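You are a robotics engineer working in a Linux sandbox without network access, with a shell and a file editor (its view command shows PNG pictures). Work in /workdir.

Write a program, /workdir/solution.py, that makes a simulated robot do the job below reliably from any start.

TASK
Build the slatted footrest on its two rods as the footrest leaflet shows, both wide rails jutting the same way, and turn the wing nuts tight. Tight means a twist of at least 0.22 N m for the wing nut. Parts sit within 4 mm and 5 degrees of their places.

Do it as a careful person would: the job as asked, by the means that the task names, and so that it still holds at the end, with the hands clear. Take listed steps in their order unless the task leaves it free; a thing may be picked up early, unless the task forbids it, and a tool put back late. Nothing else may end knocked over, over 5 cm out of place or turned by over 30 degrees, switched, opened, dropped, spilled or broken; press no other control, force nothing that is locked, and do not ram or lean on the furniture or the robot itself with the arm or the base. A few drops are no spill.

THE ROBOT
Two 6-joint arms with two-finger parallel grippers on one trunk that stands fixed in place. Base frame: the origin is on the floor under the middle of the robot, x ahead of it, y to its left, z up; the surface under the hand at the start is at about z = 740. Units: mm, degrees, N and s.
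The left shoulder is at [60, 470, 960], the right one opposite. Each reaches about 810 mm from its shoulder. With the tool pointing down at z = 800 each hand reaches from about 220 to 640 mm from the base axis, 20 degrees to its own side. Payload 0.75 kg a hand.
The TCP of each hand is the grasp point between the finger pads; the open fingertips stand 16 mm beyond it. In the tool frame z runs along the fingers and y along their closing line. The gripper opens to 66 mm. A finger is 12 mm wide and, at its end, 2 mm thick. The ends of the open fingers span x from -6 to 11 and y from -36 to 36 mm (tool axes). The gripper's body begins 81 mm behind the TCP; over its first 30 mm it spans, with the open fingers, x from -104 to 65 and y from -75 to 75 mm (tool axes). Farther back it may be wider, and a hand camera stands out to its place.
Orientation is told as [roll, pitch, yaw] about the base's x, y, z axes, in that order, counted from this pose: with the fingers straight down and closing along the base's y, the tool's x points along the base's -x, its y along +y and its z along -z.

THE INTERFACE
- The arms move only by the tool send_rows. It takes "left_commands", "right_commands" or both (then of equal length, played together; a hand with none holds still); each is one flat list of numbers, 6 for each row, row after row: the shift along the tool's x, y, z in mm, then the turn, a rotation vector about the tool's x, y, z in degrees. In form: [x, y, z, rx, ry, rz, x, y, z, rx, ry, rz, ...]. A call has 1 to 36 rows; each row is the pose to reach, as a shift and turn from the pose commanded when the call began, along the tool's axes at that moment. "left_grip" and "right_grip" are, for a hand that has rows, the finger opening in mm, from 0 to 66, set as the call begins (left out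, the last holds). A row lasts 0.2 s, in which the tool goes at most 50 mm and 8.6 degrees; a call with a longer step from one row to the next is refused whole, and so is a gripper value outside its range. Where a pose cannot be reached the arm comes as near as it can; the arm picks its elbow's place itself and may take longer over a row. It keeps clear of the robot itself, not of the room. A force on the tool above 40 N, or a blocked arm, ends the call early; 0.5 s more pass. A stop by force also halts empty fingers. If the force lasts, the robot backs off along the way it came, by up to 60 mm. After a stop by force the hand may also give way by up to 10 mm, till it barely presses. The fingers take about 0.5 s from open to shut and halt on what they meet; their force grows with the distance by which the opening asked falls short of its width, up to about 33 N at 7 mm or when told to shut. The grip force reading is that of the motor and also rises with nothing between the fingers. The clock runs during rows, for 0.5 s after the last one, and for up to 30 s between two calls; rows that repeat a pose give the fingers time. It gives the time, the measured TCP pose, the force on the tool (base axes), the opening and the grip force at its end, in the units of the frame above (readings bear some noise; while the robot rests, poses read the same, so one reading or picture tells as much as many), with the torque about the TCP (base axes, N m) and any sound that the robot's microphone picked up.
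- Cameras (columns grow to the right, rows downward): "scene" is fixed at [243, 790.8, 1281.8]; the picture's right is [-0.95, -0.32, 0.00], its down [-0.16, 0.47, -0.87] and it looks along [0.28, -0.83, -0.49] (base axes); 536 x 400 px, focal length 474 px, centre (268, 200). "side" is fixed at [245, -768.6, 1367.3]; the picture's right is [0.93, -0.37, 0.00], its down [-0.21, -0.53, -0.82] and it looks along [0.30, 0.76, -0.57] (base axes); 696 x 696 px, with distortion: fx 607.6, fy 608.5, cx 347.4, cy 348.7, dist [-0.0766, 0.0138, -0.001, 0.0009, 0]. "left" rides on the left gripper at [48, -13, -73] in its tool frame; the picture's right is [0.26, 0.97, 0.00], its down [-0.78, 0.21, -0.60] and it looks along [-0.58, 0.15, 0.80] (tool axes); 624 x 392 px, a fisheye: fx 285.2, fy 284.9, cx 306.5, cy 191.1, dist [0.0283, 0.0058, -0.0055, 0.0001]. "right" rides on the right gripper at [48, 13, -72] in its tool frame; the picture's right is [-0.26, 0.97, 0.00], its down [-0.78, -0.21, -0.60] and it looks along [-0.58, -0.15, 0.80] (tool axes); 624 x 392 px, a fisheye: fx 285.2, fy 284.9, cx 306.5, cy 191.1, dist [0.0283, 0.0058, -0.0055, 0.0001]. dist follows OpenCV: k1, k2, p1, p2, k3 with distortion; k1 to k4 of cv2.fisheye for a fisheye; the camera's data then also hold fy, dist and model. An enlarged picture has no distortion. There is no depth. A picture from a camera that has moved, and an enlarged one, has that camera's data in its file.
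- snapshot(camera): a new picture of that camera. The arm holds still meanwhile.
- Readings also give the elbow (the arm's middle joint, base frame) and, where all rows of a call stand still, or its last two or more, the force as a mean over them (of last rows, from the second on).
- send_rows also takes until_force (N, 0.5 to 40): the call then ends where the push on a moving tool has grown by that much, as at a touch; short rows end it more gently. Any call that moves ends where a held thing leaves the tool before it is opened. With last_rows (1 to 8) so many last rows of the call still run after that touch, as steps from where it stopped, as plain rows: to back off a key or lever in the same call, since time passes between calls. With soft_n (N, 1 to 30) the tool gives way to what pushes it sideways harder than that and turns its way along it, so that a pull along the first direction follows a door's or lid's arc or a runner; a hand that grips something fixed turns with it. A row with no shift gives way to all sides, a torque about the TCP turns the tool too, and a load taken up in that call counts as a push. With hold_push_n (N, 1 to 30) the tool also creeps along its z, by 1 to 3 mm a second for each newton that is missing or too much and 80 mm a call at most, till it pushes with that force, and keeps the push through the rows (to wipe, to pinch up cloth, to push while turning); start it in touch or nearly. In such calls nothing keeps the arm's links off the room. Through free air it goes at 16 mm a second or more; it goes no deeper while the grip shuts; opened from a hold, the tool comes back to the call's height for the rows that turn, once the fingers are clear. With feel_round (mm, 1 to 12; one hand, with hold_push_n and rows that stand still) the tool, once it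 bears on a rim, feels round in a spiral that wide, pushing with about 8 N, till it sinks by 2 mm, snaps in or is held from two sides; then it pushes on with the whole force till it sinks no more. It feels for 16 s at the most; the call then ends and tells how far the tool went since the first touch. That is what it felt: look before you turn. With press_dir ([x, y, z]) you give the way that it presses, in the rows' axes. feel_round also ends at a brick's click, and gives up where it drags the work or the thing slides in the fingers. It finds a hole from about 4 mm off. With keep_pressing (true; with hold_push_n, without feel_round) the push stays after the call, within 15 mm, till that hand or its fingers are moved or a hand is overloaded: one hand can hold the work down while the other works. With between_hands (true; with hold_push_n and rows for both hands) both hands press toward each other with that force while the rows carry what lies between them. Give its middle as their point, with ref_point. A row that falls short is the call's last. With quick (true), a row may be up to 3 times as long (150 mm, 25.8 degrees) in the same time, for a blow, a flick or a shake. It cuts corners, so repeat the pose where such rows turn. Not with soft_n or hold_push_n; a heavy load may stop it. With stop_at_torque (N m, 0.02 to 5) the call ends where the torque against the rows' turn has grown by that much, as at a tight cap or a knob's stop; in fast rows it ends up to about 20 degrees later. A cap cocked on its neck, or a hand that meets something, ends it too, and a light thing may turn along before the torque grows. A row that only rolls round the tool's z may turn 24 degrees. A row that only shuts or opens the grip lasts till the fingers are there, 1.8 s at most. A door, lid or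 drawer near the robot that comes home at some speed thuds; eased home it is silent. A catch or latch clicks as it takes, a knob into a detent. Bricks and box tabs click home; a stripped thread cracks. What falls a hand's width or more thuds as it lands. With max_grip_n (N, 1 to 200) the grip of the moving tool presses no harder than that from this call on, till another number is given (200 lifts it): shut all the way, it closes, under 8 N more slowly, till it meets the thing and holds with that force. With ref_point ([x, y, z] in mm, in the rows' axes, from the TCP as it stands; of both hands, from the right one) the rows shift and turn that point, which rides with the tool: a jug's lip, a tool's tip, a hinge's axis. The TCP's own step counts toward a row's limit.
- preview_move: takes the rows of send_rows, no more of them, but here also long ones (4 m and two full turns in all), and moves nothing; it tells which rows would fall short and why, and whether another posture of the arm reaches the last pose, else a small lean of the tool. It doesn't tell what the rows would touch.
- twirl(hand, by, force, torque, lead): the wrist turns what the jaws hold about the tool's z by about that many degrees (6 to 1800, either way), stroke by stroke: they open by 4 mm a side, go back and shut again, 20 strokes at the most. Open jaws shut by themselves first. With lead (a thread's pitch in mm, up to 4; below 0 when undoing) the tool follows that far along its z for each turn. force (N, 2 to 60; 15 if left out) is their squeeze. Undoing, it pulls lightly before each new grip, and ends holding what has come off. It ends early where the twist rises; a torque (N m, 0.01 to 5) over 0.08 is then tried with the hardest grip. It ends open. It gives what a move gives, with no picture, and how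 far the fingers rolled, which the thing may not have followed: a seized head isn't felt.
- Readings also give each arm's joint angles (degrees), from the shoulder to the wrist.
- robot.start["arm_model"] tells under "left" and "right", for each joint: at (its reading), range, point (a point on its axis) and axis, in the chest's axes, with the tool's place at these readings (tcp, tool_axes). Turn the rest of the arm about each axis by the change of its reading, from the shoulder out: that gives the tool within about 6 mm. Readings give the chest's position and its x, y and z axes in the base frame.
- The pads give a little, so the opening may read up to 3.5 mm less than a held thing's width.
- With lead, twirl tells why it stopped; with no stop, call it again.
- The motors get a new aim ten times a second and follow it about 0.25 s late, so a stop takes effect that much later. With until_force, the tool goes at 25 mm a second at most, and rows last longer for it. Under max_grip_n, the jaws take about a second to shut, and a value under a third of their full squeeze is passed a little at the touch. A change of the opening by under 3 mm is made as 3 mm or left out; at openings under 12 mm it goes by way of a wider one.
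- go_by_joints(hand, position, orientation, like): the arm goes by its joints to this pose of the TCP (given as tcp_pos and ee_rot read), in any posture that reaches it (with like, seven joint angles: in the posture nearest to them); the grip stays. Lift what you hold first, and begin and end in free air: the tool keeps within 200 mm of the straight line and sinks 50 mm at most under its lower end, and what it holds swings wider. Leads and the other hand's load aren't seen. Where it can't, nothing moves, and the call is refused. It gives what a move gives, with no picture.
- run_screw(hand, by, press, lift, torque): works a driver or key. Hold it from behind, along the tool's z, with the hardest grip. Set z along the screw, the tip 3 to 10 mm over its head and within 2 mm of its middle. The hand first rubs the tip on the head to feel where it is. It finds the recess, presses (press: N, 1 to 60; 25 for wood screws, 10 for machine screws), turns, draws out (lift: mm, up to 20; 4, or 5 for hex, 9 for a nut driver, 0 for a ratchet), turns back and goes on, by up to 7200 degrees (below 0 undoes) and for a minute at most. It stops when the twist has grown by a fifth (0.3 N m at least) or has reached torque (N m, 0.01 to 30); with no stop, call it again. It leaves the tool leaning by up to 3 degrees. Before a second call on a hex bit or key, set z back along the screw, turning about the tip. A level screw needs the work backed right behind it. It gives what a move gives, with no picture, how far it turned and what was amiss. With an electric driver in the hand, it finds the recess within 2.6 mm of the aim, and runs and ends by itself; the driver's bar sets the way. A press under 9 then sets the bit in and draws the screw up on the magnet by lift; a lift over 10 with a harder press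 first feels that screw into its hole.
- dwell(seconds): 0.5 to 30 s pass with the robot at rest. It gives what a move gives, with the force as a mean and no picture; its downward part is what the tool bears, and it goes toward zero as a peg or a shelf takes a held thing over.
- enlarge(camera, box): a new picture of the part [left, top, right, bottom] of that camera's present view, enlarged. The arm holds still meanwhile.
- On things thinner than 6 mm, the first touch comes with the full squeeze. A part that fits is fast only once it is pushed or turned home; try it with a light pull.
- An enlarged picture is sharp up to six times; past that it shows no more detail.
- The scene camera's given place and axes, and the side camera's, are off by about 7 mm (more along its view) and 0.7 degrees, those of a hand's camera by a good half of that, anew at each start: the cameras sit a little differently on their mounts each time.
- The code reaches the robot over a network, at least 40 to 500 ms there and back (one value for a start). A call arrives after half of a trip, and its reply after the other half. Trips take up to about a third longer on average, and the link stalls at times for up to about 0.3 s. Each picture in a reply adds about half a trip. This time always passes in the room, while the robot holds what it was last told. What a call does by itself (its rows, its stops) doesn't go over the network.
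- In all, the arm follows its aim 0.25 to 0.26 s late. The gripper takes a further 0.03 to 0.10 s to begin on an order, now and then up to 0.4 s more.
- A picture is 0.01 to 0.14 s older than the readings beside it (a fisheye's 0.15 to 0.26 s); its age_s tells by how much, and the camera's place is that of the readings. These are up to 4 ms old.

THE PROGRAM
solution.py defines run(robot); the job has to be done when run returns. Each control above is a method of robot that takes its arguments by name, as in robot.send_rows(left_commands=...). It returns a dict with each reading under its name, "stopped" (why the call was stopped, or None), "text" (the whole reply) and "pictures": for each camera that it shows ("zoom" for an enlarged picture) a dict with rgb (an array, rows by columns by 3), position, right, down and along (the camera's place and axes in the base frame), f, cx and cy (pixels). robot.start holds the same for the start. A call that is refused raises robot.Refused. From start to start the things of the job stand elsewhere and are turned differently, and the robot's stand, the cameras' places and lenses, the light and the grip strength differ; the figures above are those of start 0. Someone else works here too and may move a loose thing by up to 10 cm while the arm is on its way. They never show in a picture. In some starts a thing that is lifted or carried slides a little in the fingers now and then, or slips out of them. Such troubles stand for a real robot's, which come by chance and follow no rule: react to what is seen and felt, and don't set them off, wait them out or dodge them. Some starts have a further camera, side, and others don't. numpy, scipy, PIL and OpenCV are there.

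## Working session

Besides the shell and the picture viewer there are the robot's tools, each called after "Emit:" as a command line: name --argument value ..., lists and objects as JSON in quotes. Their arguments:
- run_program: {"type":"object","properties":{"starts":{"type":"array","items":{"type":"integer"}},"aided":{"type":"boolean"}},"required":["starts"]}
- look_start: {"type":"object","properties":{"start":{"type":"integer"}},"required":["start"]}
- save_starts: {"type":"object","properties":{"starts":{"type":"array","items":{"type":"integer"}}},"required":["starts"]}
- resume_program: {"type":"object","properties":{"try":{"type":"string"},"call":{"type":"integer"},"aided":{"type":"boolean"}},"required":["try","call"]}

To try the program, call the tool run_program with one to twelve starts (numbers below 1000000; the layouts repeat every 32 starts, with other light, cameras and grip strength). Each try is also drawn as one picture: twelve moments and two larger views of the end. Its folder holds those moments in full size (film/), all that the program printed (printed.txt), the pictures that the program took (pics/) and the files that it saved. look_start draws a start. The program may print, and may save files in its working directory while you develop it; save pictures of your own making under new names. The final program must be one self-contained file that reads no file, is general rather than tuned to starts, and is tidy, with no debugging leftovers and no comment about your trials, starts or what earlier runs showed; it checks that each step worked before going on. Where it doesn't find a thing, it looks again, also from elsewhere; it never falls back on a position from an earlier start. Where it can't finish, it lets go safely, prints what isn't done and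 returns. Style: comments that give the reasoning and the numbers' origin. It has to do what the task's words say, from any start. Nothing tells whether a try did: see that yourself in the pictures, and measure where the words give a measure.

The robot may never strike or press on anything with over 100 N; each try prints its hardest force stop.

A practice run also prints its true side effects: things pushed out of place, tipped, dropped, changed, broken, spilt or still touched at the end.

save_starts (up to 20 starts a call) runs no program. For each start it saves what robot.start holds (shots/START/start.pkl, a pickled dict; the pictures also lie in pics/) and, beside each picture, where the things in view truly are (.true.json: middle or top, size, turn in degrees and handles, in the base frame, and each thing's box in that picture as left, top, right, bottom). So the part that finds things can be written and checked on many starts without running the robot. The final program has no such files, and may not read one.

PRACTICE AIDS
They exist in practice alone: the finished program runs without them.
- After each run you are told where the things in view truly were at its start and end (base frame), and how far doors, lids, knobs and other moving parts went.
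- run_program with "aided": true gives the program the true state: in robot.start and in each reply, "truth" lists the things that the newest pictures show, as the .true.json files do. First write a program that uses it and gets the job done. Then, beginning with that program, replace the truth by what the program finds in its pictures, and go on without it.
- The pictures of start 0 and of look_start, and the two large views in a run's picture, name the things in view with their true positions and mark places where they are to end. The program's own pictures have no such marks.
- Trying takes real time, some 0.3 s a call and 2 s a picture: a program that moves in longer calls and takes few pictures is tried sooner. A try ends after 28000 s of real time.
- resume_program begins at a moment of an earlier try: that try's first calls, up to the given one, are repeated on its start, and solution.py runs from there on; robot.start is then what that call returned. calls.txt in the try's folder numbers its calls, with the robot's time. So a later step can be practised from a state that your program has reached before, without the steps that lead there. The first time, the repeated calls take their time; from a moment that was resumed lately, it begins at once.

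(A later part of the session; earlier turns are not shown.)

```bash
cd /workdir; cat src/g_rig.py src/f_plan.py src/d_parts.py
```

```text
# ---------------------------------------------------------------------------------------------------------------
# Moving and looking
# ---------------------------------------------------------------------------------------------------------------
class Rig:
    """Both arms with their cameras. All poses are in the calibrated frame."""

    def __init__(self, robot):
        self.robot = robot
        self.left, self.right = self.arms = [Arm(robot.start, side) for side in ("left", "right")]
        self.lenses = {arm: Lens(robot.start["pictures"][arm.side]) for arm in self.arms}
        self.moving = False

    def other(self, arm):
        return self.right if arm is self.left else self.left

    def note(self, reply):
        for arm in self.arms:
            arm.read(reply)
        return reply

    def come_to_rest(self):
        """The soft joints are still on their way when a fast move's reply comes."""
        for _ in range(6):
            if not self.moving:
                return
            before = np.array([arm.q for arm in self.arms])
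            self.note(self.robot.dwell(seconds=0.5))
            self.moving = np.abs([arm.q for arm in self.arms] - before).max() > 0.5

    def sync(self, arm):
        """Rows count from the commanded pose, which no reading gives. An absolute aim makes it known."""
        arm.goal = arm.q.copy()
        arm.aim = arm.q + arm.bias(arm.q)[0]
        p, R = (a[0] for a in arm.chain(arm.aim)[:2])
        angles = Rotation.from_matrix(R @ TOOL_DOWN).as_euler("xyz", degrees=True)
        try:
            self.note(self.robot.go_by_joints(hand=arm.side, position=p.tolist(), orientation=angles.tolist(),
                                              like=np.insert(arm.aim, 2, 0.0).tolist()))
        except self.robot.Refused:
            arm.aim = arm.q.copy()   # a stop sets the commanded pose to the measured one

    def play(self, aims, grips=None, **options):
        """Sends joint aims {arm: rows of angles} as tool rows."""
        count, self.moving = max(len(rows) for rows in aims.values()), True
        for first in range(0, count, 36):
            call, ends = dict(options, quick=True), {}
            for arm, rows in aims.items():
                part = rows[np.minimum(np.arange(first, min(first + 36, count)), len(rows) - 1)]
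                p, R = arm.chain(np.r_[[arm.aim], part])[:2]
                call[arm.side + "_commands"] = np.c_[(p[1:] - p[0]) @ R[0], turn_of(R[0].T @ R[1:])].ravel().tolist()
                if grips and arm in grips and first == 0:
                    call[arm.side + "_grip"] = float(grips[arm])
                ends[arm] = part[-1]
            stopped = self.note(self.robot.send_rows(**call))["stopped"]
            for arm in aims:
                arm.aim = ends[arm]
            if stopped:
                for arm in aims:
                    self.sync(arm)
                raise Trouble(f"a move was {stopped}")

    def follow(self, paths, grips=None, shake=0):
        """Runs joint paths {arm: rows}, aiming ahead by what sag and friction will take off.

        Friction leaves a joint anywhere within its breakaway angle. A dying shake of so many rows at the end
        leaves it near the middle of that band."""
        aims = {}
        for arm, path in paths.items():
            way = np.clip(np.diff(np.r_[[arm.goal], path], axis=0) / 0.1, -1, 1)
            rows = path + arm.bias(path) + DRAG * way
            rest = path[-1] + arm.bias(path[-1])
            if shake:
                size = np.geomspace(np.array([2.0, 1.3, 2.0, 2.0, 2.0, 1.6]), 0.45, shake) * BREAKAWAY
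                sign = (-1.0) ** np.arange(shake)[:, None] * np.array([1, 1, -1, 1, 1, 1])
                aims[arm] = np.r_[rows, rest + size * sign, rest]
            else:
                aims[arm] = np.r_[rows, rows[-1:], rest]
            arm.goal = path[-1]
        self.play(aims, grips)
        if any(arm.astray() for arm in paths):
            self.come_to_rest()
        astray = [arm for arm in paths if arm.astray()]
        for arm in astray:
            self.sync(arm)
        if astray:
            raise Trouble(f"the {astray[0].side} hand did not get where it was sent")

    def paths(self, plans, speed):
        """Joint rows along straight lines through {arm: poses}. Both arms pass their poses at the same moments."""
        paths = {arm: [arm.goal] for arm in plans}
        for targets in zip(*plans.values()):
            legs = [(arm, *arm.pose(paths[arm][-1]), p, R) for arm, (p, R) in zip(plans, targets)]
            count = int(max(max(np.linalg.norm(p - p0), 3 * np.linalg.norm(turn_of(R @ R0.T)))
                            for _, p0, R0, p, R in legs) / (0.2 * speed)) + 1
            for arm, p0, R0, p, R in legs:
                path, w = paths[arm], turn_of(R @ R0.T)
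                path += [path[-1]] * (len(path) > 1)   # a repeated row keeps the corner from being cut
                for s in np.arange(1, count + 1) / count:
                    path.append(arm.solve(p0 + s * (p - p0), turn(s * w) @ R0, path[-1]))
        return {arm: np.array(path[1:]) for arm, path in paths.items()}

    def move(self, plans, grips=None, speed=200.0, shake=0):
        self.follow(self.paths(plans, speed), grips, shake)

    def plunge(self, depths):
        """Lowers by {arm: mm} with the shoulders alone. Friction holds the other joints, so the aim is kept."""
        paths = {}
        for arm, depth in depths.items():
            lever = np.linalg.norm((arm.pose()[0] - arm.shoulder)[:2])
            arm.goal = arm.q.copy()
            paths[arm] = arm.q + np.linspace(0, np.degrees(depth / lever), 8)[1:, None] * np.eye(6)[1]
        self.follow(paths)

    def roll(self, arm, angle):
        """Turns the last joint alone to this angle, which counts clockwise as seen from behind the fingers."""
        change = arm.sense * angle - arm.aim[5]
        steps = np.linspace(0, change, int(abs(change) / 20) + 2)[1:]
        self.play({arm: arm.aim + np.r_[steps, change][:, None] * np.eye(6)[5]})
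        arm.goal = arm.q.copy()

    def grip(self, grips, force=200):
        self.play({arm: arm.aim[None] for arm in grips}, grips, max_grip_n=force)

    def look(self, arm, point=None, radius=0.0):
        """The camera's whole picture, or an enlargement of what lies within the radius of a point."""
        self.come_to_rest()   # a picture is up to 0.26 s older than the readings that place it
        if point is None:
            return View(arm, self.robot.snapshot(camera=arm.side)["pictures"][arm.side], self.other(arm))
        eye, axes = (a[0] for a in arm.cameras(arm.q))
        lens = self.lenses[arm]
        half = np.clip(lens.f[0] * radius / np.linalg.norm(point - eye), 40, 190)
        middle = np.clip(lens.pixels((point - eye) @ axes), half, lens.size - half)
        box = [int(edge) for edge in (*(middle - half), *(middle + half))]
        return View(arm, self.robot.enlarge(camera=arm.side, box=box)["pictures"]["zoom"], self.other(arm))


# ---------------------------------------------------------------------------------------------------------------
# Finding room for the hand
# ---------------------------------------------------------------------------------------------------------------
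WRIST_REACH = 596.0   # shoulder to wrist; the arm is straight at 606, and hard to steer close to that
PAD = np.array([0.0, 0.0, 9.0])   # where the pads take hold, in the tool's frame; the roll axis runs through it
NUT_GRIP_HEIGHT = 5.0             # of the fingertips above a nut's underside: clear of its flange
NUT_AHEAD = 3.5                   # the pads' middle is behind the roll axis, and the last plunge swings back too
STAND = np.array([[170, y, z] for y in range(-600, 601, 20) for z in (750, 780, 810, 840)])   # the robot's own front


def raised(pose, height):
    return pose[0] + height * UP, pose[1]


def facing(R):
    """The azimuth toward which a hand leans: the one that stance() was given."""
    return azimuth_of(-R[:, 0])


def lean_of(R):
    return np.degrees(np.arccos(-R[2, 2]))


def overreach(arm, p, R):
    return np.linalg.norm(p - arm.hand_length * R[:, 2] - arm.shoulder) - WRIST_REACH


def clearance(arm, poses, gap, obstacles, load=()):
    """The least distance from the hand, its load (solids in the tool's frame) and its forearm to the points."""
    solids, least = [*finger_solids(gap), *HAND_SOLIDS, *load], 100.0
    for p, R in poses:
        near = obstacles[np.linalg.norm(obstacles - p, axis=1) < 380]
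        if len(near):
            wrist = p - arm.hand_length * R[:, 2]
            back = unit(arm.shoulder + 80 * UP - wrist)
            beside = near - wrist - ((near - wrist) @ back).clip(0, 250)[:, None] * back
            least = min(least, distance(solids, (near - p) @ R).min(), np.linalg.norm(beside, axis=1).min() - 30)
    return least


def between(poses, step):
    """Poses along the straight lines through the given ones, at most step mm and step / 3 degrees apart."""
    out = []
    for (p0, R0), (p1, R1) in zip(poses, poses[1:]):
        w = turn_of(R1 @ R0.T)
        count = int(max(np.linalg.norm(p1 - p0), 3 * np.linalg.norm(w)) / step) + 1
        out += [(p0 + s * (p1 - p0), turn(s * w) @ R0) for s in np.arange(1, count + 1) / count]
    return out


def grip_pose(point, R, depth=2.5):
    """The tool's pose with the pads beside an upright line through the point and the tips depth mm above it."""
    lowest_tip = min((R @ (np.array([x, y, 17.0]) - PAD))[2] for x in (-2, 8) for y in (-18, 18))
    return point + (depth - lowest_tip) * UP - R @ PAD, R


def best_grip(arm, choices, gap, obstacles, rise=50.0):
    """Of (cost, pose) choices, the cheapest within reach that leaves room on the way down; tight room costs too."""
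    best, best_cost = None, np.inf
    for cost, (p, R) in sorted(choices, key=lambda choice: choice[0]):
        if cost >= best_cost:
            break
        if max(overreach(arm, p + z * UP, R) for z in (0, rise)) < 0:
            room = clearance(arm, [(p + z * UP, R) for z in (0, rise / 2, rise)], gap, obstacles)
            cost += 5 * max(0.0, 12 - room)
            if room > 0 and cost < best_cost:
                q = arm.solve(p, R, arm.at)
                cost += max(0.0, 20 - q[4])   # a straight wrist loses a degree of freedom
                if arm.allows(q) and cost < best_cost:
                    best, best_cost = (p, R), cost
    return best, best_cost


def grip_choices(arm, part, lean):
    """Ways to take a part that lies on the table, the nearer to the wanted lean the cheaper."""
    outward = azimuth_of(part.p - arm.shoulder)
    # To be stood up, a tipped part needs the whole lean and a square grip, a nut from the side of its wings.
    if part.shape is TIPPED[NUT]:
        return [(2 * (lean - slope) + flip,
                 grip_pose(part.p + NUT_AHEAD * heading(part.yaw + flip), stance(part.yaw + flip, slope), 3))
                for flip in (0, 180) for slope in range(lean, -31, -12)]
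    if part.shape is TIPPED[SPACER]:
        return [(2 * (lean - slope + abs(swing) + abs(tilt)),
                 grip_pose(part.p, stance(part.yaw + flip + swing, slope) @ turn([tilt, 0, 0]), 8 - abs(tilt) / 4))
                for flip in (0, 180) for slope in range(lean, -31, -12)
                for swing in (0, 18, -18) for tilt in (0, 16, -16)]
    if part.shape is SPACER:
        return [(abs(swing) / 4 + abs(slope - lean) / 2 + 2 * abs(tilt),
                 grip_pose(part.p, stance(outward + swing, slope) @ turn([tilt, 0, 0]), 2.5 - abs(tilt) / 6))
                for swing in range(-90, 91, 4) for slope in range(9, 43, 3) for tilt in (0, 6, -6, 12, -12)]
    along = outward + wrap(part.yaw - outward, 180)
    if part.shape is NUT:   # by the hub, the wings between the fingers, the tips just above the flange
        return [(abs(swing) / 2 + abs(slope - lean) + abs(along + flip - outward) / 10,
                 grip_pose(part.p + NUT_AHEAD * heading(along + flip + swing), stance(along + flip + swing, slope),
                           NUT_GRIP_HEIGHT))
                for flip in (0, 180, -180) for swing in range(-20, 21, 5) for slope in range(lean, 31, 4)
                if abs(along + flip + swing - outward) < 150]
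    return [(back + abs(slope - lean), grip_pose(part.p - back * heading(along), stance(along, slope)))
            for back in range(0, 61, 5) for slope in range(10, 39, 4)]


def end_grip_choices(bar, hole):
    """For two hands: each holds the bar 22 mm outside its hole and leans inward, so its camera sees hole and rod."""
    inward = -np.sign(hole[0]) * bar.R[:, 0]
    return [(30 - slope, grip_pose(bar.at([hole[0], 0, 0]) - 22 * inward, stance(azimuth_of(inward), slope)))
            for slope in (26, 30)]


# ---------------------------------------------------------------------------------------------------------------
# The parts, measured in pictures (mm). Each has its origin in the middle of its underside, a rod in its tip.
# ---------------------------------------------------------------------------------------------------------------
LAYER = 20.0         # thickness of rails, slats and spacers
ROD_PITCH = 220.0    # between the rods, and between a bar's holes
ROD_LENGTH = 135.0   # above the base rail


class Shape:
    """The edges that a part shows and the solids that it fills."""

    def __init__(self, name, width, solids, rings=(), flanks=(), lines=(), holes=((0, 0, 0),), least_support=0.6,
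                 twist=0.0, period=0):
        """rings: (x, y, z, radius); flanks: upright cylinders (radius, bottom, top); lines: (from, to).

        width is taken where the jaws hold the part. least_support is the share of its edges that must show in a
        picture for the part to count as seen. twist is how far (degrees) a fit may turn it about the upright;
        where a first guess tells nothing of that turn, period is the range to search."""
        self.name, self.width, self.solids, self.flanks = name, width, solids, flanks
        self.holes, self.least_support, self.twist, self.period = np.array(holes, float), least_support, twist, period
        self.is_bar, self.kind = len(holes) == 2, self
        points, ways = [], []
        for *middle, radius in rings:
            for angle in np.linspace(0, 360, int(16 + 2.5 * radius), endpoint=False):
                points.append(middle + radius * heading(angle))
                ways.append(heading(angle + 90))
        for a, b in np.array(lines, float):
            length = np.linalg.norm(b - a)
            count = int(np.sqrt(5 * length))
            points += list(a + (b - a) * (np.arange(count)[:, None] + 0.5) / count)
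            ways += [(b - a) / length] * count
        self.points, self.ways = np.array(points), np.array(ways)

    def edges(self, eye):
        """Points on the edges and the edges' directions there, as seen from an eye in the part's frame."""
        points, ways = [self.points], [self.ways]
        for radius, bottom, top in self.flanks:
            spread = np.degrees(np.arccos(min(1.0, radius / np.hypot(*eye[:2]))))
            heights = np.linspace(bottom + 1, top - 1, int(np.sqrt(8 * (top - bottom))))[:, None] * UP
            for side in (1, -1):
                points.append(radius * heading(azimuth_of(eye) + side * spread) + heights)
                ways.append(np.tile(UP, (len(heights), 1)))
        return np.concatenate(points), np.concatenate(ways)


def loop(corners):
    return list(zip(corners, corners[1:] + corners[:1]))


def bar_shape(name, width):
    """A bar 300 mm long along x, with its holes 19 mm from its +y side."""
    corners = [(150, width / 2), (-150, width / 2), (-150, -width / 2), (150, -width / 2)]
    lines = [edge for z in (0, LAYER) for edge in loop([(*c, z) for c in corners])]
    lines += [((*c, 0), (*c, LAYER)) for c in corners]
    holes = [(x, width / 2 - 19, 0) for x in (-ROD_PITCH / 2, ROD_PITCH / 2)]
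    return Shape(name, width, [block([-150, -width / 2, 0], [150, width / 2, LAYER])],
                 rings=[(x, y, LAYER, 5) for x, y, _ in holes], lines=lines, holes=holes, least_support=0.65, twist=1.5)


def nut_shape():
    """A flange, a hub and two flat wings along x."""
    wing = [(7.5, 3), (13, 5), (19.7, 13.8), (19.7, 20.7), (16.7, 23.7), (12, 22.8), (7, 13.5)]
    lines = [edge for side in (1, -1) for y in (1.9, -1.9) for edge in loop([(side * x, y, z) for x, z in wing])[:-1]]
    wings = [solid([0, 1, 0, 1.9], [0, -1, 0, 1.9], *[[side * (z1 - z0), 0, x0 - x1, x0 * z1 - x1 * z0]
                                                      for (x0, z0), (x1, z1) in loop(wing)]) for side in (1, -1)]
    return Shape("wing nut", 16, [drum(12, 0, 2), drum(8, 2, 13), *wings], flanks=[(8, 2, 13)], lines=lines,
                 rings=[(0, 0, 0, 12), (0, 0, 2, 12), (0, 0, 13, 8), (0, 0, 13, 4.25)],
                 least_support=0.58, twist=6.0, period=180)


SPACER = Shape("spacer", 36, [drum(18, 0, LAYER)], flanks=[(18, 0, LAYER)],
               rings=[(0, 0, 0, 18), (0, 0, LAYER, 18), (0, 0, LAYER, 5)])
SLAT, RAIL, NUT = bar_shape("slat", 38), bar_shape("wide rail", 58), nut_shape()
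KIT = {RAIL: 2, SLAT: 2, SPACER: 6, NUT: 2}   # what the leaflet shows, the base rail included
ROD = Shape("rod", 8, [drum(3.5, -ROD_LENGTH, 0)], rings=[(0, 0, 0, 3)], flanks=[(3.7, -22, -1), (4, -60, -22)])


class Part:
    def __init__(self, shape, p, yaw=0.0):
        self.shape, self.p, self.R = shape, np.array(p, float), turn([0, 0, yaw])

    @property
    def yaw(self):
        return azimuth_of(self.R[:, 0])

    def at(self, points):
        return self.p + np.asarray(points) @ self.R.T

    def hole_near(self, point):
        """The lower end of the hole that is nearest to the point, in the part's frame."""
        return self.shape.holes[np.linalg.norm(self.at(self.shape.holes) - point, axis=1).argmin()]

    def carried(self, p, R):
        """The part, known in a hand's frame, where it is when that hand has this pose."""
        part = copy.copy(self)
        part.p, part.R = p + R @ self.p, R @ self.R
        return part

    def seen_from(self, p, R):
        """The part in the frame of a hand that has this pose."""
        return self.carried(-R.T @ p, R.T)

    def solids(self, swell=0.0):
        return [moved(s, self.p, self.R, swell) for s in self.shape.solids]

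    def outline(self):
        """Points that stand for the part as an obstacle."""
        if self.shape is ROD:
            return self.at([4 * heading(a) - z * UP for a in (0, 90, 180, 270) for z in np.linspace(0, ROD_LENGTH, 14)])
        return self.at(self.shape.points)


class Tipped(Shape):
    """A small part that has fallen on its side, its top toward -x. The origin is on the table under the grip."""

    def __init__(self, kind, tilt, held_at, width, period):
        """tilt is its axis's angle from upright; the jaws take it across that axis, held_at mm from the underside."""
        self.body = Part(kind, [0, 0, 0], 90)
        self.body.R = turn([0, -tilt, 0]) @ self.body.R
        self.body.p = -self.body.at(held_at * UP) * (1, 1, 0) - self.body.outline()[:, 2].min() * UP
        super().__init__("tipped " + kind.name, width, self.body.solids(), least_support=kind.least_support,
                         twist=6.0, period=period)
        self.kind, self.points = kind, self.body.outline()

    def edges(self, eye):
        points, ways = self.kind.edges((eye - self.body.p) @ self.body.R)
        return self.body.at(points), ways @ self.body.R.T


# A tipped nut rests on its flange's rim and both wings, and is taken by the wings' ends.
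TIPPED = {SPACER: Tipped(SPACER, 90, LAYER / 2, 36, 180), NUT: Tipped(NUT, 115, 17, 39.4, 360)}
```

```bash
cd /workdir; cat src/e_fit.py src/e_fit2.py src/dev.py; cat /tmp/full.py; cat lv.py
```

```text
# ---------------------------------------------------------------------------------------------------------------
# Fitting a part's edges to a picture
# ---------------------------------------------------------------------------------------------------------------
def edge_marks(view, part, reach, covers, near):
    """Looks across each visible edge of the part for changes of colour within reach (mm).

    Gives the edge points, the directions looked along, the changes' offsets and weights, and the step in mm."""
    points, ways = part.shape.edges((view.eye - part.p) @ part.R)
    points, ways = part.at(points), ways @ part.R.T
    across = np.cross(unit(points - view.eye), ways)
    keep = (np.linalg.norm(across, axis=1) > 0.3) & view.sees(points) & near(points)
    keep[keep] = ~hidden(part.solids(-0.3) + covers, view.eye, points[keep])
    if keep.sum() < 12:
        return None
    points, ways, across = points[keep], ways[keep], unit(across[keep])
    pixel = np.median(np.linalg.norm(points - view.eye, axis=1)) / view.lens.f[0]
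    step = max(0.8 * pixel, reach / 16)
    offsets = np.arange(-int(reach / step) - 3, int(reach / step) + 4) * step
    line = points[:, None] + offsets[:, None] * across[:, None]
    # Averaging along the edge evens out grain, specks and the teeth of a thread.
    strip = np.concatenate([line + shift * ways[:, None] for shift in (-0.45, 0, 0.45)])
    shades = np.log(view.colours(strip, 0.8 * step / pixel).reshape(3, *line.shape).mean(0) + 15)
    change = np.linalg.norm(shades[:, 2:] - shades[:, :-2], axis=2)
    before, here, after = change[:, :-2], change[:, 1:-1], change[:, 2:]
    peak = (here > before) & (here >= after)
    places = offsets[2:-2] + step * peak * (after - before) / (2 * np.maximum(2 * here - before - after, 1e-9))
    return points, across, places, peak * here ** 2 / (here ** 2 + 0.06 ** 2), step


def backing(places, weights, offsets, width):
    """For each edge point, how well a change of colour bears out an edge at the given offset (0 to 1)."""
    return (weights * np.exp(-0.5 * ((places - offsets[..., None]) / width) ** 2)).max(-1)


class Fit:
    """A part as it best fits one picture, starting from a guess.

    slack is how far off the guess may be: three shifts (mm) and three turns (degrees) about the pivot, a point
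    in the part's frame. Only edges within the radius of the pivot are used; covers are solids that may hide them."""

    def __init__(self, view, guess, slack, pivot=(0, 0, 0), radius=200.0, covers=()):
        self.part, self.pivot, self.support = copy.copy(guess), np.array(pivot, float), 0.0
        self.view, slack = view, np.maximum(slack, 1e-3)
        self.spread, moved_by, widest = np.diag(slack ** 2), np.zeros(6), slack[:3].max()
        for stage, reach in enumerate((1.5 * widest + 2, 2.5, 1.2)):
            centre = self.point
            marks = edge_marks(view, self.part, reach, list(covers),
                               lambda points: np.linalg.norm(points - centre, axis=1) < radius)
            if marks is None:
                self.support = 0.0
                return
            points, across, places, weights, step = marks
            J = np.c_[across, np.radians(np.cross(points - centre, across))]
            x = np.r_[self.best_shift(marks, slack[:3]), 0, 0, 0] if stage == 0 else np.zeros(6)
            for width in step * np.array([2.5, 2, 1.5, 1.5, 1.2, 1.2]) + 0.08:
                pull = weights * np.exp(-0.5 * ((places - (J @ x)[:, None]) / width) ** 2)
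                pull /= pull.sum(1, keepdims=True) + 0.3   # the 0.3 stands for: no edge shows here
                # Neighbouring edge points err alike, so about five of them count as one measurement.
                H = J.T @ (J * pull.sum(1, keepdims=True)) / (5 * width ** 2) + np.diag(slack ** -2)
                x = np.linalg.solve(H, J.T @ (pull * places).sum(1) / (5 * width ** 2) - moved_by / slack ** 2)
            moved_by += x
            self.part.R = turn(x[3:]) @ self.part.R
            self.part.p = centre + x[:3] - self.part.R @ self.pivot
            self.spread, self.support = np.linalg.inv(H), backing(places, weights, J @ x, width + 0.1).mean()

    @property
    def point(self):
        return self.part.at(self.pivot)

    def best_shift(self, marks, slack):
        """Tries a grid of shifts across the line of sight, each made the cheapest way that the slack allows."""
        _, across, places, weights, step = marks
        sight = unit(self.point - self.view.eye)
        plane = np.linalg.svd(sight[None])[2][1:]
        cheapest = (plane * slack ** 2).T @ np.linalg.inv((plane * slack ** 2) @ plane.T)
        count = places.shape[1] // 2
        offsets = np.arange(-count, count + 1) * step
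        shifts = np.array(list(itertools.product(offsets, offsets))) @ cheapest.T
        stretch = np.linalg.norm(shifts / slack, axis=1)
        shifts, stretch = shifts[stretch < 1.5], stretch[stretch < 1.5]
        table = backing(places, weights, offsets[:, None], 1.2 * step)
        index = (np.rint(shifts @ across.T / step).astype(int) + count).clip(0, 2 * count)
        return shifts[(table[index, np.arange(len(across))].mean(1) - 0.03 * stretch ** 2).argmax()]


# ---------------------------------------------------------------------------------------------------------------
# Finding the parts on the table
# ---------------------------------------------------------------------------------------------------------------
class TopView:
    """The pictures merged into one of a level plane, from above. Colours are relative to the table's."""
    CELL = 1.5   # mm

    def __init__(self, views, height, covers=()):
        xs, ys = (np.arange(low, high, self.CELL) for low, high in WORK_AREA.T)
        self.grid = np.dstack([*np.meshgrid(xs, ys, indexing="ij"), np.full((len(xs), len(ys)), height)])
        total, weights = np.zeros(self.grid.shape), np.zeros(self.grid.shape[:2])
        for view in views:
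            seen = view.sees(self.grid[::3, ::3]) & ~hidden(covers, view.eye, self.grid[::3, ::3])
            seen = seen.repeat(3, 0).repeat(3, 1)[:len(xs), :len(ys)]
            far = np.linalg.norm(self.grid - view.eye, axis=2)
            weight = ndimage.minimum_filter(seen, 7) * (view.eye[2] - height) ** 2 / (far / 17) ** 8
            if weight.any():
                shades = np.log(view.colours(self.grid) + 8)
                table = np.median(shades[weight > 0.02 * weight.max()], 0)
                total += (shades - table) * weight[..., None]
                weights += weight
        self.seen = weights > 0
        shades = total / np.where(self.seen, weights, 1)[..., None]
        red, green, blue = np.moveaxis(shades, 2, 0)
        self.light, self.red, self.blue = shades.mean(2), red - green, blue - red

    def mean(self, image, outer, inner=0.0):
        """The image's mean over a ring round each cell."""
        steps = np.arange(-int(outer / self.CELL), int(outer / self.CELL) + 1) * self.CELL
        radius = np.hypot(*np.meshgrid(steps, steps))
        ring = (radius >= inner) & (radius <= outer)
        return cv2.filter2D(image.astype(float), -1, ring / ring.sum(), borderType=cv2.BORDER_REPLICATE)

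    def at(self, image, points):
        return ndimage.map_coordinates(image, ((points - self.grid[0, 0])[:, :2] / self.CELL).T, order=1)

    def peaks(self, image, least, apart):
        """The image's peaks as points on the table, the highest first."""
        top = (image == ndimage.maximum_filter(image, int(2 * apart / self.CELL))) & (image > least)
        top &= self.mean(self.seen, 12) > 0.99
        points = self.grid[top][np.argsort(-image[top])] * (1, 1, 0) + TABLE * UP
        return [p for i, p in enumerate(points) if (np.linalg.norm(points[:i] - p, axis=1) > apart).all()]


def hole_contrast(top):
    return top.mean(top.light, 10, 6.5) - top.mean(top.light, 3)


def spacer_guesses(top):
    """Dark brown discs, best centred on a darker hole."""
    brown = (top.red > 0.12) & (top.light < -0.1)
    score = top.mean(brown, 15, 7) + hole_contrast(top).clip(0, 0.8) - top.mean(top.red > 0.17, 36, 28)
    return [Part(SPACER, p) for p in top.peaks(score, 0.5, 16)[:14]]


def nut_guesses(top, taken):
    """Bright metal takes on any colour, so a nut is looked for as a small patch of fine contrast on the free table."""
    fine = np.sqrt(top.mean((top.light - top.mean(top.light, 4)) ** 2, 12).clip(0, None))
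    steps = np.dstack(np.mgrid[-24:25, -24:25])
    lines = [(abs(steps @ heading(angle)[:2]) < 0.6) & (np.hypot(*steps.T) < 24) for angle in range(0, 180, 15)]
    edges = np.max([cv2.morphologyEx(fine, cv2.MORPH_OPEN, line.astype(np.uint8)) for line in lines], 0)
    plain = top.mean((abs(top.red) < 0.07) & (abs(top.blue) < 0.12) & top.seen, 36, 24) > 0.5
    return [Part(NUT, p) for p in top.peaks((fine - edges) * plain, 0.015, 16) if distance(taken, p + UP) > 10][:6]


def bar_guesses(top):
    """Pairs of dark holes a rod pitch apart. Pale wood can wash out to the table's colour, so colour isn't asked."""
    holes = top.peaks(hole_contrast(top) * (top.mean(top.light, 14, 8) > -0.4), 0.35, 12)[:16]
    guesses = []
    for a, b in itertools.combinations(holes, 2):
        if abs(np.linalg.norm(b - a) - ROD_PITCH) < 6:
            yaw = azimuth_of(b - a)
            guesses.append(Part(SLAT, (a + b) / 2, yaw))
            guesses += [Part(RAIL, (a + b) / 2 + 10 * heading(yaw + flip - 90), yaw + flip) for flip in (0, 180)]
    return guesses


def base_guesses(top):
    """Beech-coloured oblongs of the wide rail's size, each way round."""
    beech = top.mean((top.red > 0.15) & (top.light > -0.4), 4) > 0.5
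    labels, count = ndimage.label(beech)
    guesses = []
    for label in range(1, count + 1):
        middle, sides, angle = cv2.minAreaRect(top.grid[labels == label][:, :2].astype(np.float32))
        if abs(max(sides) - 300) < 25 and abs(min(sides) - RAIL.width) < 20:
            guesses += [Part(RAIL, [*middle, TABLE], angle + 90 * (sides[0] < sides[1]) + flip) for flip in (0, 180)]
    return guesses


def rods_on(base):
    return [Part(ROD, base.at(hole + (LAYER + ROD_LENGTH) * UP)) for hole in RAIL.holes]


def weighted_mean(values, spreads):
    weights = np.linalg.inv(spreads)
    return np.linalg.solve(weights.sum(0), np.einsum("nij,nj->i", weights, values))


def locate(guess, views, slack, covers=()):
    """Fits a resting part in the nearest pictures that show it. Returns the part and its edges' support (0 to 1)."""
    outline = guess.outline()
    views = [view for view in views if (view.sees(outline) & ~hidden(covers, view.eye, outline)).mean() > 0.3]
    views.sort(key=lambda view: np.linalg.norm(view.eye - guess.p))
    slack = np.array([slack, slack, 2.5, 0, 0, guess.shape.twist])
    if guess.shape.period:
        middle = guess.shape.points[:, 0].mean()
        turned = [Part(guess.shape, guess.p - middle * heading(yaw), yaw) for yaw in range(0, guess.shape.period, 15)]
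        guess = max(turned, key=lambda part: sum(Fit(view, part, slack, covers=covers).support for view in views[:3]))
    fits = sorted((Fit(view, guess, slack, covers=covers) for view in views[:10]), key=lambda fit: -fit.support)
    if not fits or fits[0].support == 0:
        return guess, 0.0
    fits = [fit for fit in fits if fit.support > 0.8 * fits[0].support]
    *shift, yaw = weighted_mean([[*fit.part.p - guess.p, wrap(fit.part.yaw - guess.yaw)] for fit in fits],
                                [fit.spread[np.ix_([0, 1, 2, 5], [0, 1, 2, 5])] + 0.1 * np.eye(4) for fit in fits])
    part = Part(guess.shape, guess.p + shift, guess.yaw + yaw)
    # Chance edges lie elsewhere in each picture, so the support counts at the one agreed place.
    supports = sorted(Fit(view, part, [0.4, 0.4, 0.4, 0, 0, 0.2], covers=covers).support for view in views[:6])
    return part, np.mean(supports[len(supports) // 2:])


def find_base(views):
    """The base rail and its rods, the left one first."""
    best, best_support = None, 0.55   # a pair of true rods scores about 0.8, chance edges under 0.45
    for guess in base_guesses(TopView(views, TABLE + LAYER)):
        base = locate(guess, views, 5)[0]
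        rods, supports = zip(*(locate(rod, views, 4) for rod in rods_on(base)))
        if np.mean(supports) > best_support:
            best, best_support = (base, sorted(rods, key=lambda rod: -rod.p[1])), np.mean(supports)
    return best


def confirmed(guesses, views, known, may_be_tipped):
    """The parts that bear out the guesses. Where fits overlap or outnumber the kit, the better ones count."""
    covers = [s for part in known for s in part.solids()]
    fits = [locate(guess, views, 5, covers) for guess in guesses]
    # From a guess that is 5 mm off a fit may end halfway, so doubtful ones get a second start from there.
    fits += [locate(Part(part.shape, [*part.p[:2], TABLE], part.yaw), views, 5, covers)
             for part, support in fits if 0.45 < support < 0.7]
    if may_be_tipped:
        fits += [locate(Part(TIPPED[guess.shape], guess.p), views, 8, covers)
                 for guess, (_, support) in zip(guesses, fits) if guess.shape in TIPPED and support < 0.75]
    parts = []
    for part, support in sorted(fits, key=lambda fit: -fit[1]):
        middle, kind = part.outline().mean(0), part.shape.kind
        if (support > kind.least_support and within(middle, WORK_AREA) and distance(covers, middle) > 5
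                and sum(other.shape.kind is kind for other in known + parts) < KIT[kind]):
            parts.append(part)
            covers += part.solids()
    return parts


def find_loose(views, stack, may_be_tipped):
    """The parts that lie on the table beside those of the stack."""
    height = max(part.p[2] for part in stack) + LAYER - TABLE
    bulk = [moved(block([-150, -29, 0], [150, 29, height]), stack[0].p, stack[0].R)]
    top = TopView(views, TABLE + LAYER, bulk)
    wooden = confirmed(spacer_guesses(top) + bar_guesses(top), views, stack, may_be_tipped)
    guesses = nut_guesses(TopView(views, TABLE + 12, bulk), bulk + [s for part in wooden for s in part.solids()])
    return wooden + confirmed(guesses, views, stack + wooden, may_be_tipped)


def with_landmarks(sightings, views, parts):
    """Adds the parts' holes and the rods' tips. They cover the work area, and their heights are known."""
    rows = list(zip(*sightings))
    feature = sightings[1].max() + 1
    for part in parts:
        covers = [s for other in parts if other is not part for s in other.solids()]
        height = TABLE + (LAYER + ROD_LENGTH if part.shape is ROD else LAYER if part.shape is not NUT else 12)
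        for hole in part.shape.holes:
            pivot = hole + (height - TABLE) * UP * (part.shape is not ROD)
            fits = [(number, Fit(view, part, [3, 3, 2, 0, 0, 0.5], pivot, 50, covers))
                    for number, view in enumerate(views) if view.sees(part.at([pivot]))[0]]
            seen = [(number, feature, unit(fit.point - fit.view.eye) @ fit.view.axes, height)
                    for number, fit in fits if fit.support > part.shape.least_support]
            if len(seen) >= 3:
                rows, feature = rows + seen, feature + 1
    return [np.array(column) for column in zip(*rows)]

import pickle,os,time,json,glob
np.set_printoptions(precision=2,suppress=True,linewidth=200)
def V(*a): return np.array(a,float)
def START(): return int(os.getcwd().split('start')[-1])
def rep(arm,tag=''):
    p,R=arm.pose(); g,Rg=arm.pose(arm.goal)
    print(tag,arm.side,p.round(1),'err',(p-g).round(1),turn_of(R@Rg.T).round(1),'gap',arm.gap,'F',arm.force,'T',arm.torque)
def true_parts(s):
    th={}
    for f in glob.glob(f'/workdir/shots/{s%32}/pics/*.true.json'):
        for t in json.load(open(f))['things']: th[(t['name'],tuple(t['centre']))]=t
    out=[]
    for t in th.values():
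        sh={'round spacer':SPACER,'wing nut':NUT,'footrest slat':SLAT,'wide beech rail':RAIL}.get(t['name'])
        if sh: out.append(Part(sh,t['centre'][:2]+[740],t['yaw']+(180 if sh is RAIL else 0)))
    return out
class Pk(pickle.Pickler):
    def persistent_id(s,o):
        if isinstance(o,Shape): return ('shape',o.name)
        if type(o).__name__=='Robot': return ('robot',)
        if isinstance(o,type) and globals().get(o.__name__) is o and o.__module__ in('<run_path>','lib','__main__','builtins') and hasattr(o,'__dict__') and o.__name__ in('Arm','View','Lens','Part','Rig','Job','Bench','Stacker','Fitter'): return ('class',o.__name__)
class Up(pickle.Unpickler):
    robot=None
    def persistent_load(s,i):
        if i[0]=='shape': return {x.name:x for x in(SPACER,NUT,SLAT,RAIL,ROD,*TIPPED.values())}[i[1]]
        return s.robot if i[0]=='robot' else globals()[i[1]]
def dump(o,f): 
    with open(f,'wb') as h: Pk(h).dump(o)
def undump(f,robot=None):
    u=Up(open(f,'rb')); u.robot=robot; return u.load()
def overlay(view,parts,k=1,cols=((0,255,255),(255,0,255),(255,255,0),(0,255,0)),text=''):
    im=cv2.resize(view.rgb[...,::-1],None,fx=k,fy=k,interpolation=cv2.INTER_CUBIC)
    for p,c in zip(parts,itertools.cycle(cols)):
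        pts,_=p.shape.edges((view.eye-p.p)@p.R); pts=p.at(pts); ok=view.sees(pts)&~hidden(p.solids(-.3),view.eye,pts)
        for u in (view.pixels(pts[ok])+.5)*k-.5: cv2.circle(im,(int(u[0]*16),int(u[1]*16)),24,c,-1,cv2.LINE_AA,4)
    cv2.putText(im,text,(5,im.shape[0]-8),0,.7,(0,0,0),4); cv2.putText(im,text,(5,im.shape[0]-8),0,.7,(255,255,255),1)
    return im
LIMIT=[2000,3200]
CALLS=[0]; TRUTH=[None]; NLOG=[0]; CLOCK=[0]
class Enough(Exception): pass
class Robot:
    def __init__(s,r): s.r=r; s.start=r.start; s.Refused=r.Refused
    def __getattr__(s,n):
        f=getattr(s.r,n)
        def g(**k):
            if CALLS[0]>LIMIT[0] or CLOCK[0]>LIMIT[1]: raise Enough()
            o=f(**k); CALLS[0]+=1
            if o.get('truth'): TRUTH[0]=o['truth']
            if 'clock' in o: CLOCK[0]=o['clock']
            return o
        return g
def log(tag,*a):
    view=[x for x in a if isinstance(x,View)]; parts=[x for x in a if isinstance(x,Part)]
    t=' '.join(('%.2f'%x if isinstance(x,float) else str(x).replace('array','')) for x in a if not isinstance(x,(View,Part)))
    with open('log.txt','a') as f: print(CALLS[0],'%.0fs'%CLOCK[0],tag,t,file=f)
    if view: cv2.imwrite('L%04d_%s.jpg'%(CALLS[0],tag),overlay(view[0],parts,text=tag+' '+t[:40]))
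def checkpoint(job,name):
    dump((job,CALLS[0]),'ck_%s.pkl'%name); log('CHECKPOINT',name)
def restore(robot,run,name):
    job,CALLS[0]=undump(glob.glob(f'/workdir/runs/{run}_start{START()}/ck_{name}.pkl')[0],robot); job.left.sense,job.right.sense=-1,1; return job
def become(job,cls):
    job.__class__=cls; return job
def tr(name,near):
    c=[t for t in TRUTH[0] or [] if t['name']==name]
    return min(c,key=lambda t:np.linalg.norm(V(*t['centre'])-near)) if c else None
def keep_views(cls):
    old=cls.survey
    def survey(self,poses):
        v=old(self,poses); dump((self,v),'views_%04d.pkl'%CALLS[0]); return v
    cls.survey=survey
def run(robot):
    global print
    say=print; print=lambda *a,**k: None if not k else say(*a,**k)
    job=Job(Robot(robot)); steps=job.steps()
    try:
        for number,(name,step) in enumerate(steps):
            ok=job.persist(step); checkpoint(job,'s%d'%number)
            if not ok: say('Not done from',number,name); return
    except Enough: say('dev limit at',number); return
    say('DONE')
from lib import *
def load_pic(f):
    d=json.load(open(f[:-4]+'.json')); d={k:(np.array(v) if isinstance(v,list) else v) for k,v in d.items()}; d['rgb']=cv2.imread(f)[...,::-1].copy(); return d
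def surveys(run):
    fs=sorted(glob.glob(f'/workdir/runs/{run}/pics/*.png'),key=lambda f:int(os.path.basename(f).split('_')[0]))[0:]
    fs=[f for f in fs if not os.path.basename(f).startswith('000')]
    kinds=''.join({'left':'l','right':'r'}.get(f[:-4].split('_')[-1],'z') for f in fs)
    import re
    return [fs[e-24:e] for m in re.finditer('(lr){12,}',kinds) for e in range(m.end(),m.start()+23,-24)[::-1]]
def views_of(fs,m):
    P=[load_pic(f) for f in fs]; views=[]
    for a in m.arms: a.q=a.at.copy(); a.gap=12
    for l,r in zip(P[::2],P[1::2]):
        m.left.q=m.left.joints_of(l); m.right.q=m.right.joints_of(r); views+=[View(m.left,l,m.right),View(m.right,r,m.left)]
    return views
def ck(run,name):
    m,_=undump(f'/workdir/runs/{run}/ck_{name}.pkl'); m.left.sense,m.right.sense=-1,1; return m
```

```bash
cd /workdir; cat src/c_view.py; grep -n -E "hover|Trouble|found" runs/039_start115/log.txt | cut -c1-260 | tail -32
```

```text
# ---------------------------------------------------------------------------------------------------------------
# Convex solids, as rows [normal, offset] of the planes that bound them. They tell what hides what in a picture,
# and how near a hand comes to the things around it.
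# ---------------------------------------------------------------------------------------------------------------
def solid(*planes):
    planes = np.array(planes, float)
    return planes / np.linalg.norm(planes[:, :3], axis=1, keepdims=True)


def block(low, high):
    return np.c_[np.r_[np.eye(3), -np.eye(3)], np.r_[high, np.negative(low)]]


def drum(radius, bottom, top):
    sides = [[*heading(a), radius * np.cos(np.pi / 16)] for a in np.arange(16) * 22.5]
    return solid([0, 0, 1, top], [0, 0, -1, -bottom], *sides)


def moved(planes, p, R, swell=0.0):
    normals = planes[:, :3] @ R.T
    return np.c_[normals, planes[:, 3] + normals @ p + swell]


def distance(solids, points):
    """How far each point lies outside the nearest solid; a little too short near edges."""
    flat = np.r_[points.reshape(-1, 3).T, -np.ones((1, points.size // 3))]
    return np.min([(s @ flat).max(0) for s in solids], 0).reshape(points.shape[:-1])


def hidden(solids, eye, points):
    """Whether the line of sight enters a solid's last plane before it leaves the first, short of the point."""
    sights = (points - eye).reshape(-1, 3).T
    out = np.zeros(sights.shape[1], bool)
    for s in solids:
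        rate = s[:, :3] @ sights + 1e-9
        crossing = (s[:, 3] - s[:, :3] @ eye)[:, None] / rate
        out |= np.where(rate < 0, crossing, 0).max(0) < np.where(rate < 0, 1, crossing).min(0, initial=1)
    return out.reshape(points.shape[:-1])


def finger_solids(gap):
    """In the tool's frame. A finger is a wedge: 10 by 2 mm at its tip, 58 by 27 mm at 50 mm behind the TCP."""
    return [solid([0, -side, -0.08, -gap / 2 - 1.4], [0, side, 0.39, gap / 2 + 9], [1, 0, 0.3, 13], [-1, 0, 0.42, 9],
                  [0, 0, 1, 17], [0, 0, -1, 76], [1, 0, 0, 30], [-1, 0, 0, 35]) for side in (1, -1)]


# Behind the fingers: their slide, the camera, the motor, the wrist, and the housing opposite the camera.
HAND_SOLIDS = [block([-35, -75, -102], [30, 75, -76]), block([30, -27, -100], [66, 27, -70]),
               block([-38, -20, -135], [22, 20, -102]), block([-26, -26, -215], [24, 26, -135]),
               block([-115, -21, -142], [-60, 21, -93])]


# ---------------------------------------------------------------------------------------------------------------
# Pictures
# ---------------------------------------------------------------------------------------------------------------
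class Lens:
    """The fisheye of a hand's camera, or the plain pinhole of an enlarged picture."""

    def __init__(self, picture):
        self.f = np.array([picture["f"], picture.get("fy", picture["f"])])
        self.centre = np.array([picture["cx"], picture["cy"]])
        self.size = np.array(picture["rgb"].shape[1::-1])
        self.bend = [*picture["dist"][::-1], 1] if picture.get("model") == "fisheye" else None

    def pixels(self, rays):
        if self.bend is None:
            return self.centre + self.f * rays[..., :2] / np.maximum(rays[..., 2:], 1e-6)
        off = np.linalg.norm(rays[..., :2], axis=-1, keepdims=True) + 1e-9
        angle = np.arctan2(off, rays[..., 2:])
        return self.centre + self.f * rays[..., :2] * angle * np.polyval(self.bend, angle ** 2) / off

    def rays(self, pixels):
        """Only for the fisheye."""
        flat = (pixels - self.centre) / self.f
        angle = off = np.linalg.norm(flat, axis=-1, keepdims=True) + 1e-9
        for _ in range(8):
            angle = off / np.polyval(self.bend, angle ** 2)
        return np.c_[flat / off * np.sin(angle), np.cos(angle)]


class View:
    """A picture of a hand's camera, placed by the arm's joints and its calibration."""

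    def __init__(self, arm, picture, other):
        self.arm, self.rgb, self.lens = arm, picture["rgb"], Lens(picture)
        self.q = arm.joints_of(picture)
        self.hands = [(arm, self.q, arm.gap), (other, other.q, other.gap)]
        self.locate()

    def locate(self):
        self.eye, self.axes = (a[0] for a in self.arm.cameras(self.q))
        self.tools = {arm: arm.pose(q) for arm, q, _ in self.hands}
        self.fingers = [moved(s, *self.tools[arm], 1.0) for arm, _, gap in self.hands for s in finger_solids(gap)]
        self.fingers += [moved(s, *self.tools[self.hands[1][0]], 3.0) for s in HAND_SOLIDS]

    def pixels(self, points):
        return self.lens.pixels((points - self.eye) @ self.axes)

    def sees(self, points):
        uv = self.pixels(points)
        lit = unit(points - self.eye) @ self.axes[:, 2] > 0.5   # the fisheye is black beyond 60 degrees
        return lit & ((uv > 2) & (uv < self.lens.size - 3)).all(-1) & ~hidden(self.fingers, self.eye, points)

    def colours(self, points, blur=0.0):
        """The picture's colours at a two-dimensional array of points; blur is in pixels."""
        uv = self.pixels(points).clip(0, self.lens.size - 1)
        low = (np.array([uv[..., 0].min(), uv[..., 1].min()]) - 3 * blur).clip(0).astype(int)
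        high = (np.array([uv[..., 0].max(), uv[..., 1].max()]) + 3 * blur).astype(int) + 2
        image = self.rgb[low[1]:high[1], low[0]:high[0]].astype(np.float32)
        if blur > 0.3:
            image = cv2.GaussianBlur(image, (0, 0), blur)
        return cv2.remap(image, (uv - low).astype(np.float32), None, cv2.INTER_LINEAR, borderMode=cv2.BORDER_REPLICATE)


# ---------------------------------------------------------------------------------------------------------------
# Calibration. The read joint angles are off by constant amounts and each camera sits askew on its mount. Both show
# when the same specks of the table are seen from many postures: only with the right corrections do the rays meet.
# ---------------------------------------------------------------------------------------------------------------
# Expected sizes: six joint offsets (degrees), the camera's shift (mm) and its turn (degrees) for each arm, and for
# both arms together the stand's height (mm) and tilt (degrees).
ARM_ERRORS, STAND_ERRORS = [1.5, 0.7, 0.7, 3, 3, 3, 4, 4, 4, 0.5, 0.5, 0.5], [5, 0.4, 0.4]


def matched_features(views):
    """The sightings of all specks and printed marks that show in at least three pictures."""
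    sift = cv2.SIFT_create(1500, contrastThreshold=0.006, enable_precise_upscale=True)
    rays, marks = [], []
    for view in views:
        keys, words = sift.detectAndCompute(cv2.cvtColor(view.rgb, cv2.COLOR_RGB2GRAY), None)
        ray = view.lens.rays(np.array([k.pt for k in keys]))
        keep = (np.array([k.size for k in keys]) < 10) & view.sees(view.eye + 200 * ray @ view.axes.T)
        rays.append(ray[keep])
        marks.append(np.sqrt(words[keep] / words[keep].sum(1, keepdims=True)))
    first = np.cumsum([0] + [len(r) for r in rays])
    links = []
    for i, j in itertools.combinations(range(len(views)), 2):
        unlike = 1 - marks[i] @ marks[j].T
        a, b = np.arange(len(unlike)), unlike.argmin(1)
        best, mutual = unlike[a, b], unlike.argmin(0)[b] == a
        unlike[a, b] = 1
        a = a[mutual & (best < 0.75 ** 2 * unlike.min(1))]
        if len(a) >= 12:
            flat = [r[:, :2] / r[:, 2:] for r in (rays[i][a], rays[j][b[a]])]
            fitting = cv2.findEssentialMat(*flat, np.eye(3), cv2.RANSAC, 0.999, 0.004)[1]
            if fitting is not None and fitting.sum() >= 12:
                links.append(np.c_[first[i] + a, first[j] + b[a]][fitting.ravel() > 0])
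    links = np.concatenate(links)
    graph = sparse.coo_matrix((np.ones(len(links)), links.T), (first[-1], first[-1]))
    feature = sparse.csgraph.connected_components(graph, directed=False)[1]
    view_of = np.repeat(np.arange(len(views)), np.diff(first))
    sightings = np.bincount(feature)
    in_views = np.bincount(np.unique(np.c_[feature, view_of], axis=0)[:, 0])
    keep = ((sightings >= 3) & (sightings == in_views))[feature]
    return (view_of[keep], np.unique(feature[keep], return_inverse=True)[1], np.concatenate(rays)[keep],
            np.full(keep.sum(), np.nan))


def calibrate(views, arms, sightings, tolerances):
    """Sets the arms' errors so that the rays meet. Returns the places of the features that are sure.

    sightings: for each ray its view, its feature, its direction, and the feature's height (NaN where unknown).
    Rays that miss by more than the tolerance (mrad) are weighed down, more strictly at each step."""
    view_of, feature, rays, heights = sightings
    per_feature = sparse.csr_matrix((np.ones(len(rays)), (feature, np.arange(len(rays)))))
    level = per_feature @ np.nan_to_num(heights) / np.bincount(feature)
    on_level = (level > 0) / 0.3   # known heights hold to about 0.3 mm
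    mine = [np.array([view.arm is arm for view in views]) for arm in arms]
    joints = np.array([view.q for view in views])
    trust, reach = np.ones(len(rays)), np.full(len(rays), 400.0)
    sizes = np.array([*ARM_ERRORS, *ARM_ERRORS, *STAND_ERRORS])
    noise = 0.001   # radians: a quarter of a pixel

    def errors_of(x):
        return np.r_[(x * sizes)[:12], (x * sizes)[24:]], (x * sizes)[12:]

    def meet(x):
        eyes, axes = np.zeros((len(views), 3)), np.zeros((len(views), 3, 3))
        for arm, own, errors in zip(arms, mine, errors_of(x)):
            eyes[own], axes[own] = arm.cameras(joints[own], errors)
        eyes, ways = eyes[view_of], np.einsum("nij,nj->ni", axes[view_of], rays)
        A = (np.eye(3) - ways[:, :, None] * ways[:, None]) * (trust / reach / noise)[:, None, None] ** 2
        N = (per_feature @ A.reshape(-1, 9)).reshape(-1, 3, 3) + 1e-9 * np.eye(3)
        b = per_feature @ np.einsum("nij,nj->ni", A, eyes)
        sharpness = np.linalg.det(N)
        N[:, 2, 2] += on_level ** 2
        b[:, 2] += on_level ** 2 * level
        points = np.linalg.solve(N, b[..., None])[..., 0]
        return points, points[feature] - eyes, ways, sharpness

    def misses(x):
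        points, sight, ways, _ = meet(x)
        return np.r_[((unit(sight) - ways) * trust[:, None] / noise).ravel(), on_level * (points[:, 2] - level), x]

    x = np.r_[arms[0].errors[:12], arms[1].errors] / sizes
    for tolerance in tolerances:
        for _ in range(3):
            points, sight, ways, sharpness = meet(x)
            miss = np.linalg.norm(unit(sight) - ways, axis=1)
            reach[:] = np.linalg.norm(sight, axis=1).clip(100, None)
            trust[:] = 1 / np.hypot(1, miss / noise / tolerance)
        x = least_squares(misses, x, max_nfev=3).x
    for arm, errors in zip(arms, errors_of(x)):
        arm.errors = errors
    for view in views:
        view.locate()
    return points[(per_feature @ (miss < 3 * noise) >= 4) & (sharpness > 1)]
26:98 150s hover spacer 0.91 0.91 [ 0.59  0.41 -0.14]
32:114 177s hover spacer 0.01 0.01 [-1.38  0.81 -0.12]
33:114 177s Trouble the spacer is not where it was seen
35:171 236s found [('scer', 325, -13, 0), ('scer', 459, 335, 0), ('scer', 559, 373, 0), ('scer', 594, 306, 0), ('scer', 689, 141, 0), ('slat', 506, -237, 2), ('slat', 580, -170, -2), ('wail', 624, -333, -5), ('wnut', 378, 299, 85), ('wnut', 384, 208, 122)]
36:174 260s hover spacer 0.93 0.93 [ 0.68  0.08 -0.28]
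42:190 290s hover spacer 0.94 0.94 [-0.66  0.75 -0.28]
61:223 349s hover slat 0.92 0.85 [-0.16 -0.11  0.36]
67:239 375s hover slat 0.83 0.72 [ 0.1  -0.4  -0.12]
68:240 375s hover slat 0.88 0.92 [ 0.1   0.49 -0.13]
93:281 439s hover spacer 0.89 0.89 [ 0.22 -0.14  0.08]
111:313 498s hover spacer 0.90 0.90 [0.26 0.34 0.29]
117:329 525s hover spacer 0.94 0.94 [-0.39  0.38 -0.33]
132:358 571s hover slat 0.95 0.00 [0.01 0.39 0.25]
133:358 571s Trouble the slat is not where it was seen
136:419 637s found [('scer', 325, -13, 0), ('scer', 559, 373, 0), ('slat', 580, -170, -2), ('wail', 624, -333, -5), ('wnut', 378, 299, 85), ('wnut', 383, 207, 122)]
137:422 659s hover slat 0.95 0.00 [0.01 0.38 0.11]
138:422 659s Trouble the slat is not where it was seen
141:483 725s found [('scer', 325, -13, 0), ('scer', 559, 373, 0), ('slat', 580, -170, -2), ('wail', 624, -333, -5), ('wnut', 378, 299, 86), ('wnut', 382, 207, 122)]
142:486 747s hover slat 0.95 0.00 [0.01 0.39 0.25]
143:486 747s Trouble the slat is not where it was seen
146:547 813s found [('scer', 325, -13, 0), ('scer', 559, 373, 0), ('slat', 580, -170, -2), ('wail', 624, -333, -5), ('wnut', 378, 299, 86), ('wnut', 383, 207, 122)]
147:550 834s hover slat 0.95 0.00 [0.01 0.25 0.33]
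148:550 834s Trouble the slat is not where it was seen
151:611 900s found [('scer', 325, -13, 0), ('scer', 559, 373, 0), ('slat', 580, -170, -2), ('wail', 624, -333, -5), ('wnut', 377, 299, 82), ('wnut', 382, 207, 122)]
152:614 917s hover slat 0.95 0.00 [0.   0.16 0.27]
153:614 917s Trouble the slat is not where it was seen
156:675 983s found [('scer', 324, -13, 0), ('scer', 559, 373, 0), ('slat', 580, -170, -2), ('wail', 624, -333, -5), ('wnut', 378, 299, 86), ('wnut', 383, 207, 122)]
157:678 1000s hover slat 0.95 0.00 [0.01 0.4  0.27]
158:678 1000s Trouble the slat is not where it was seen
161:739 1065s found [('scer', 325, -13, 0), ('scer', 559, 373, 0), ('slat', 580, -170, -2), ('wail', 624, -333, -5), ('wnut', 379, 300, 88), ('wnut', 382, 207, 122)]
162:742 1082s hover slat 0.95 0.00 [0.01 0.34 0.09]
163:742 1082s Trouble the slat is not where it was seen
```

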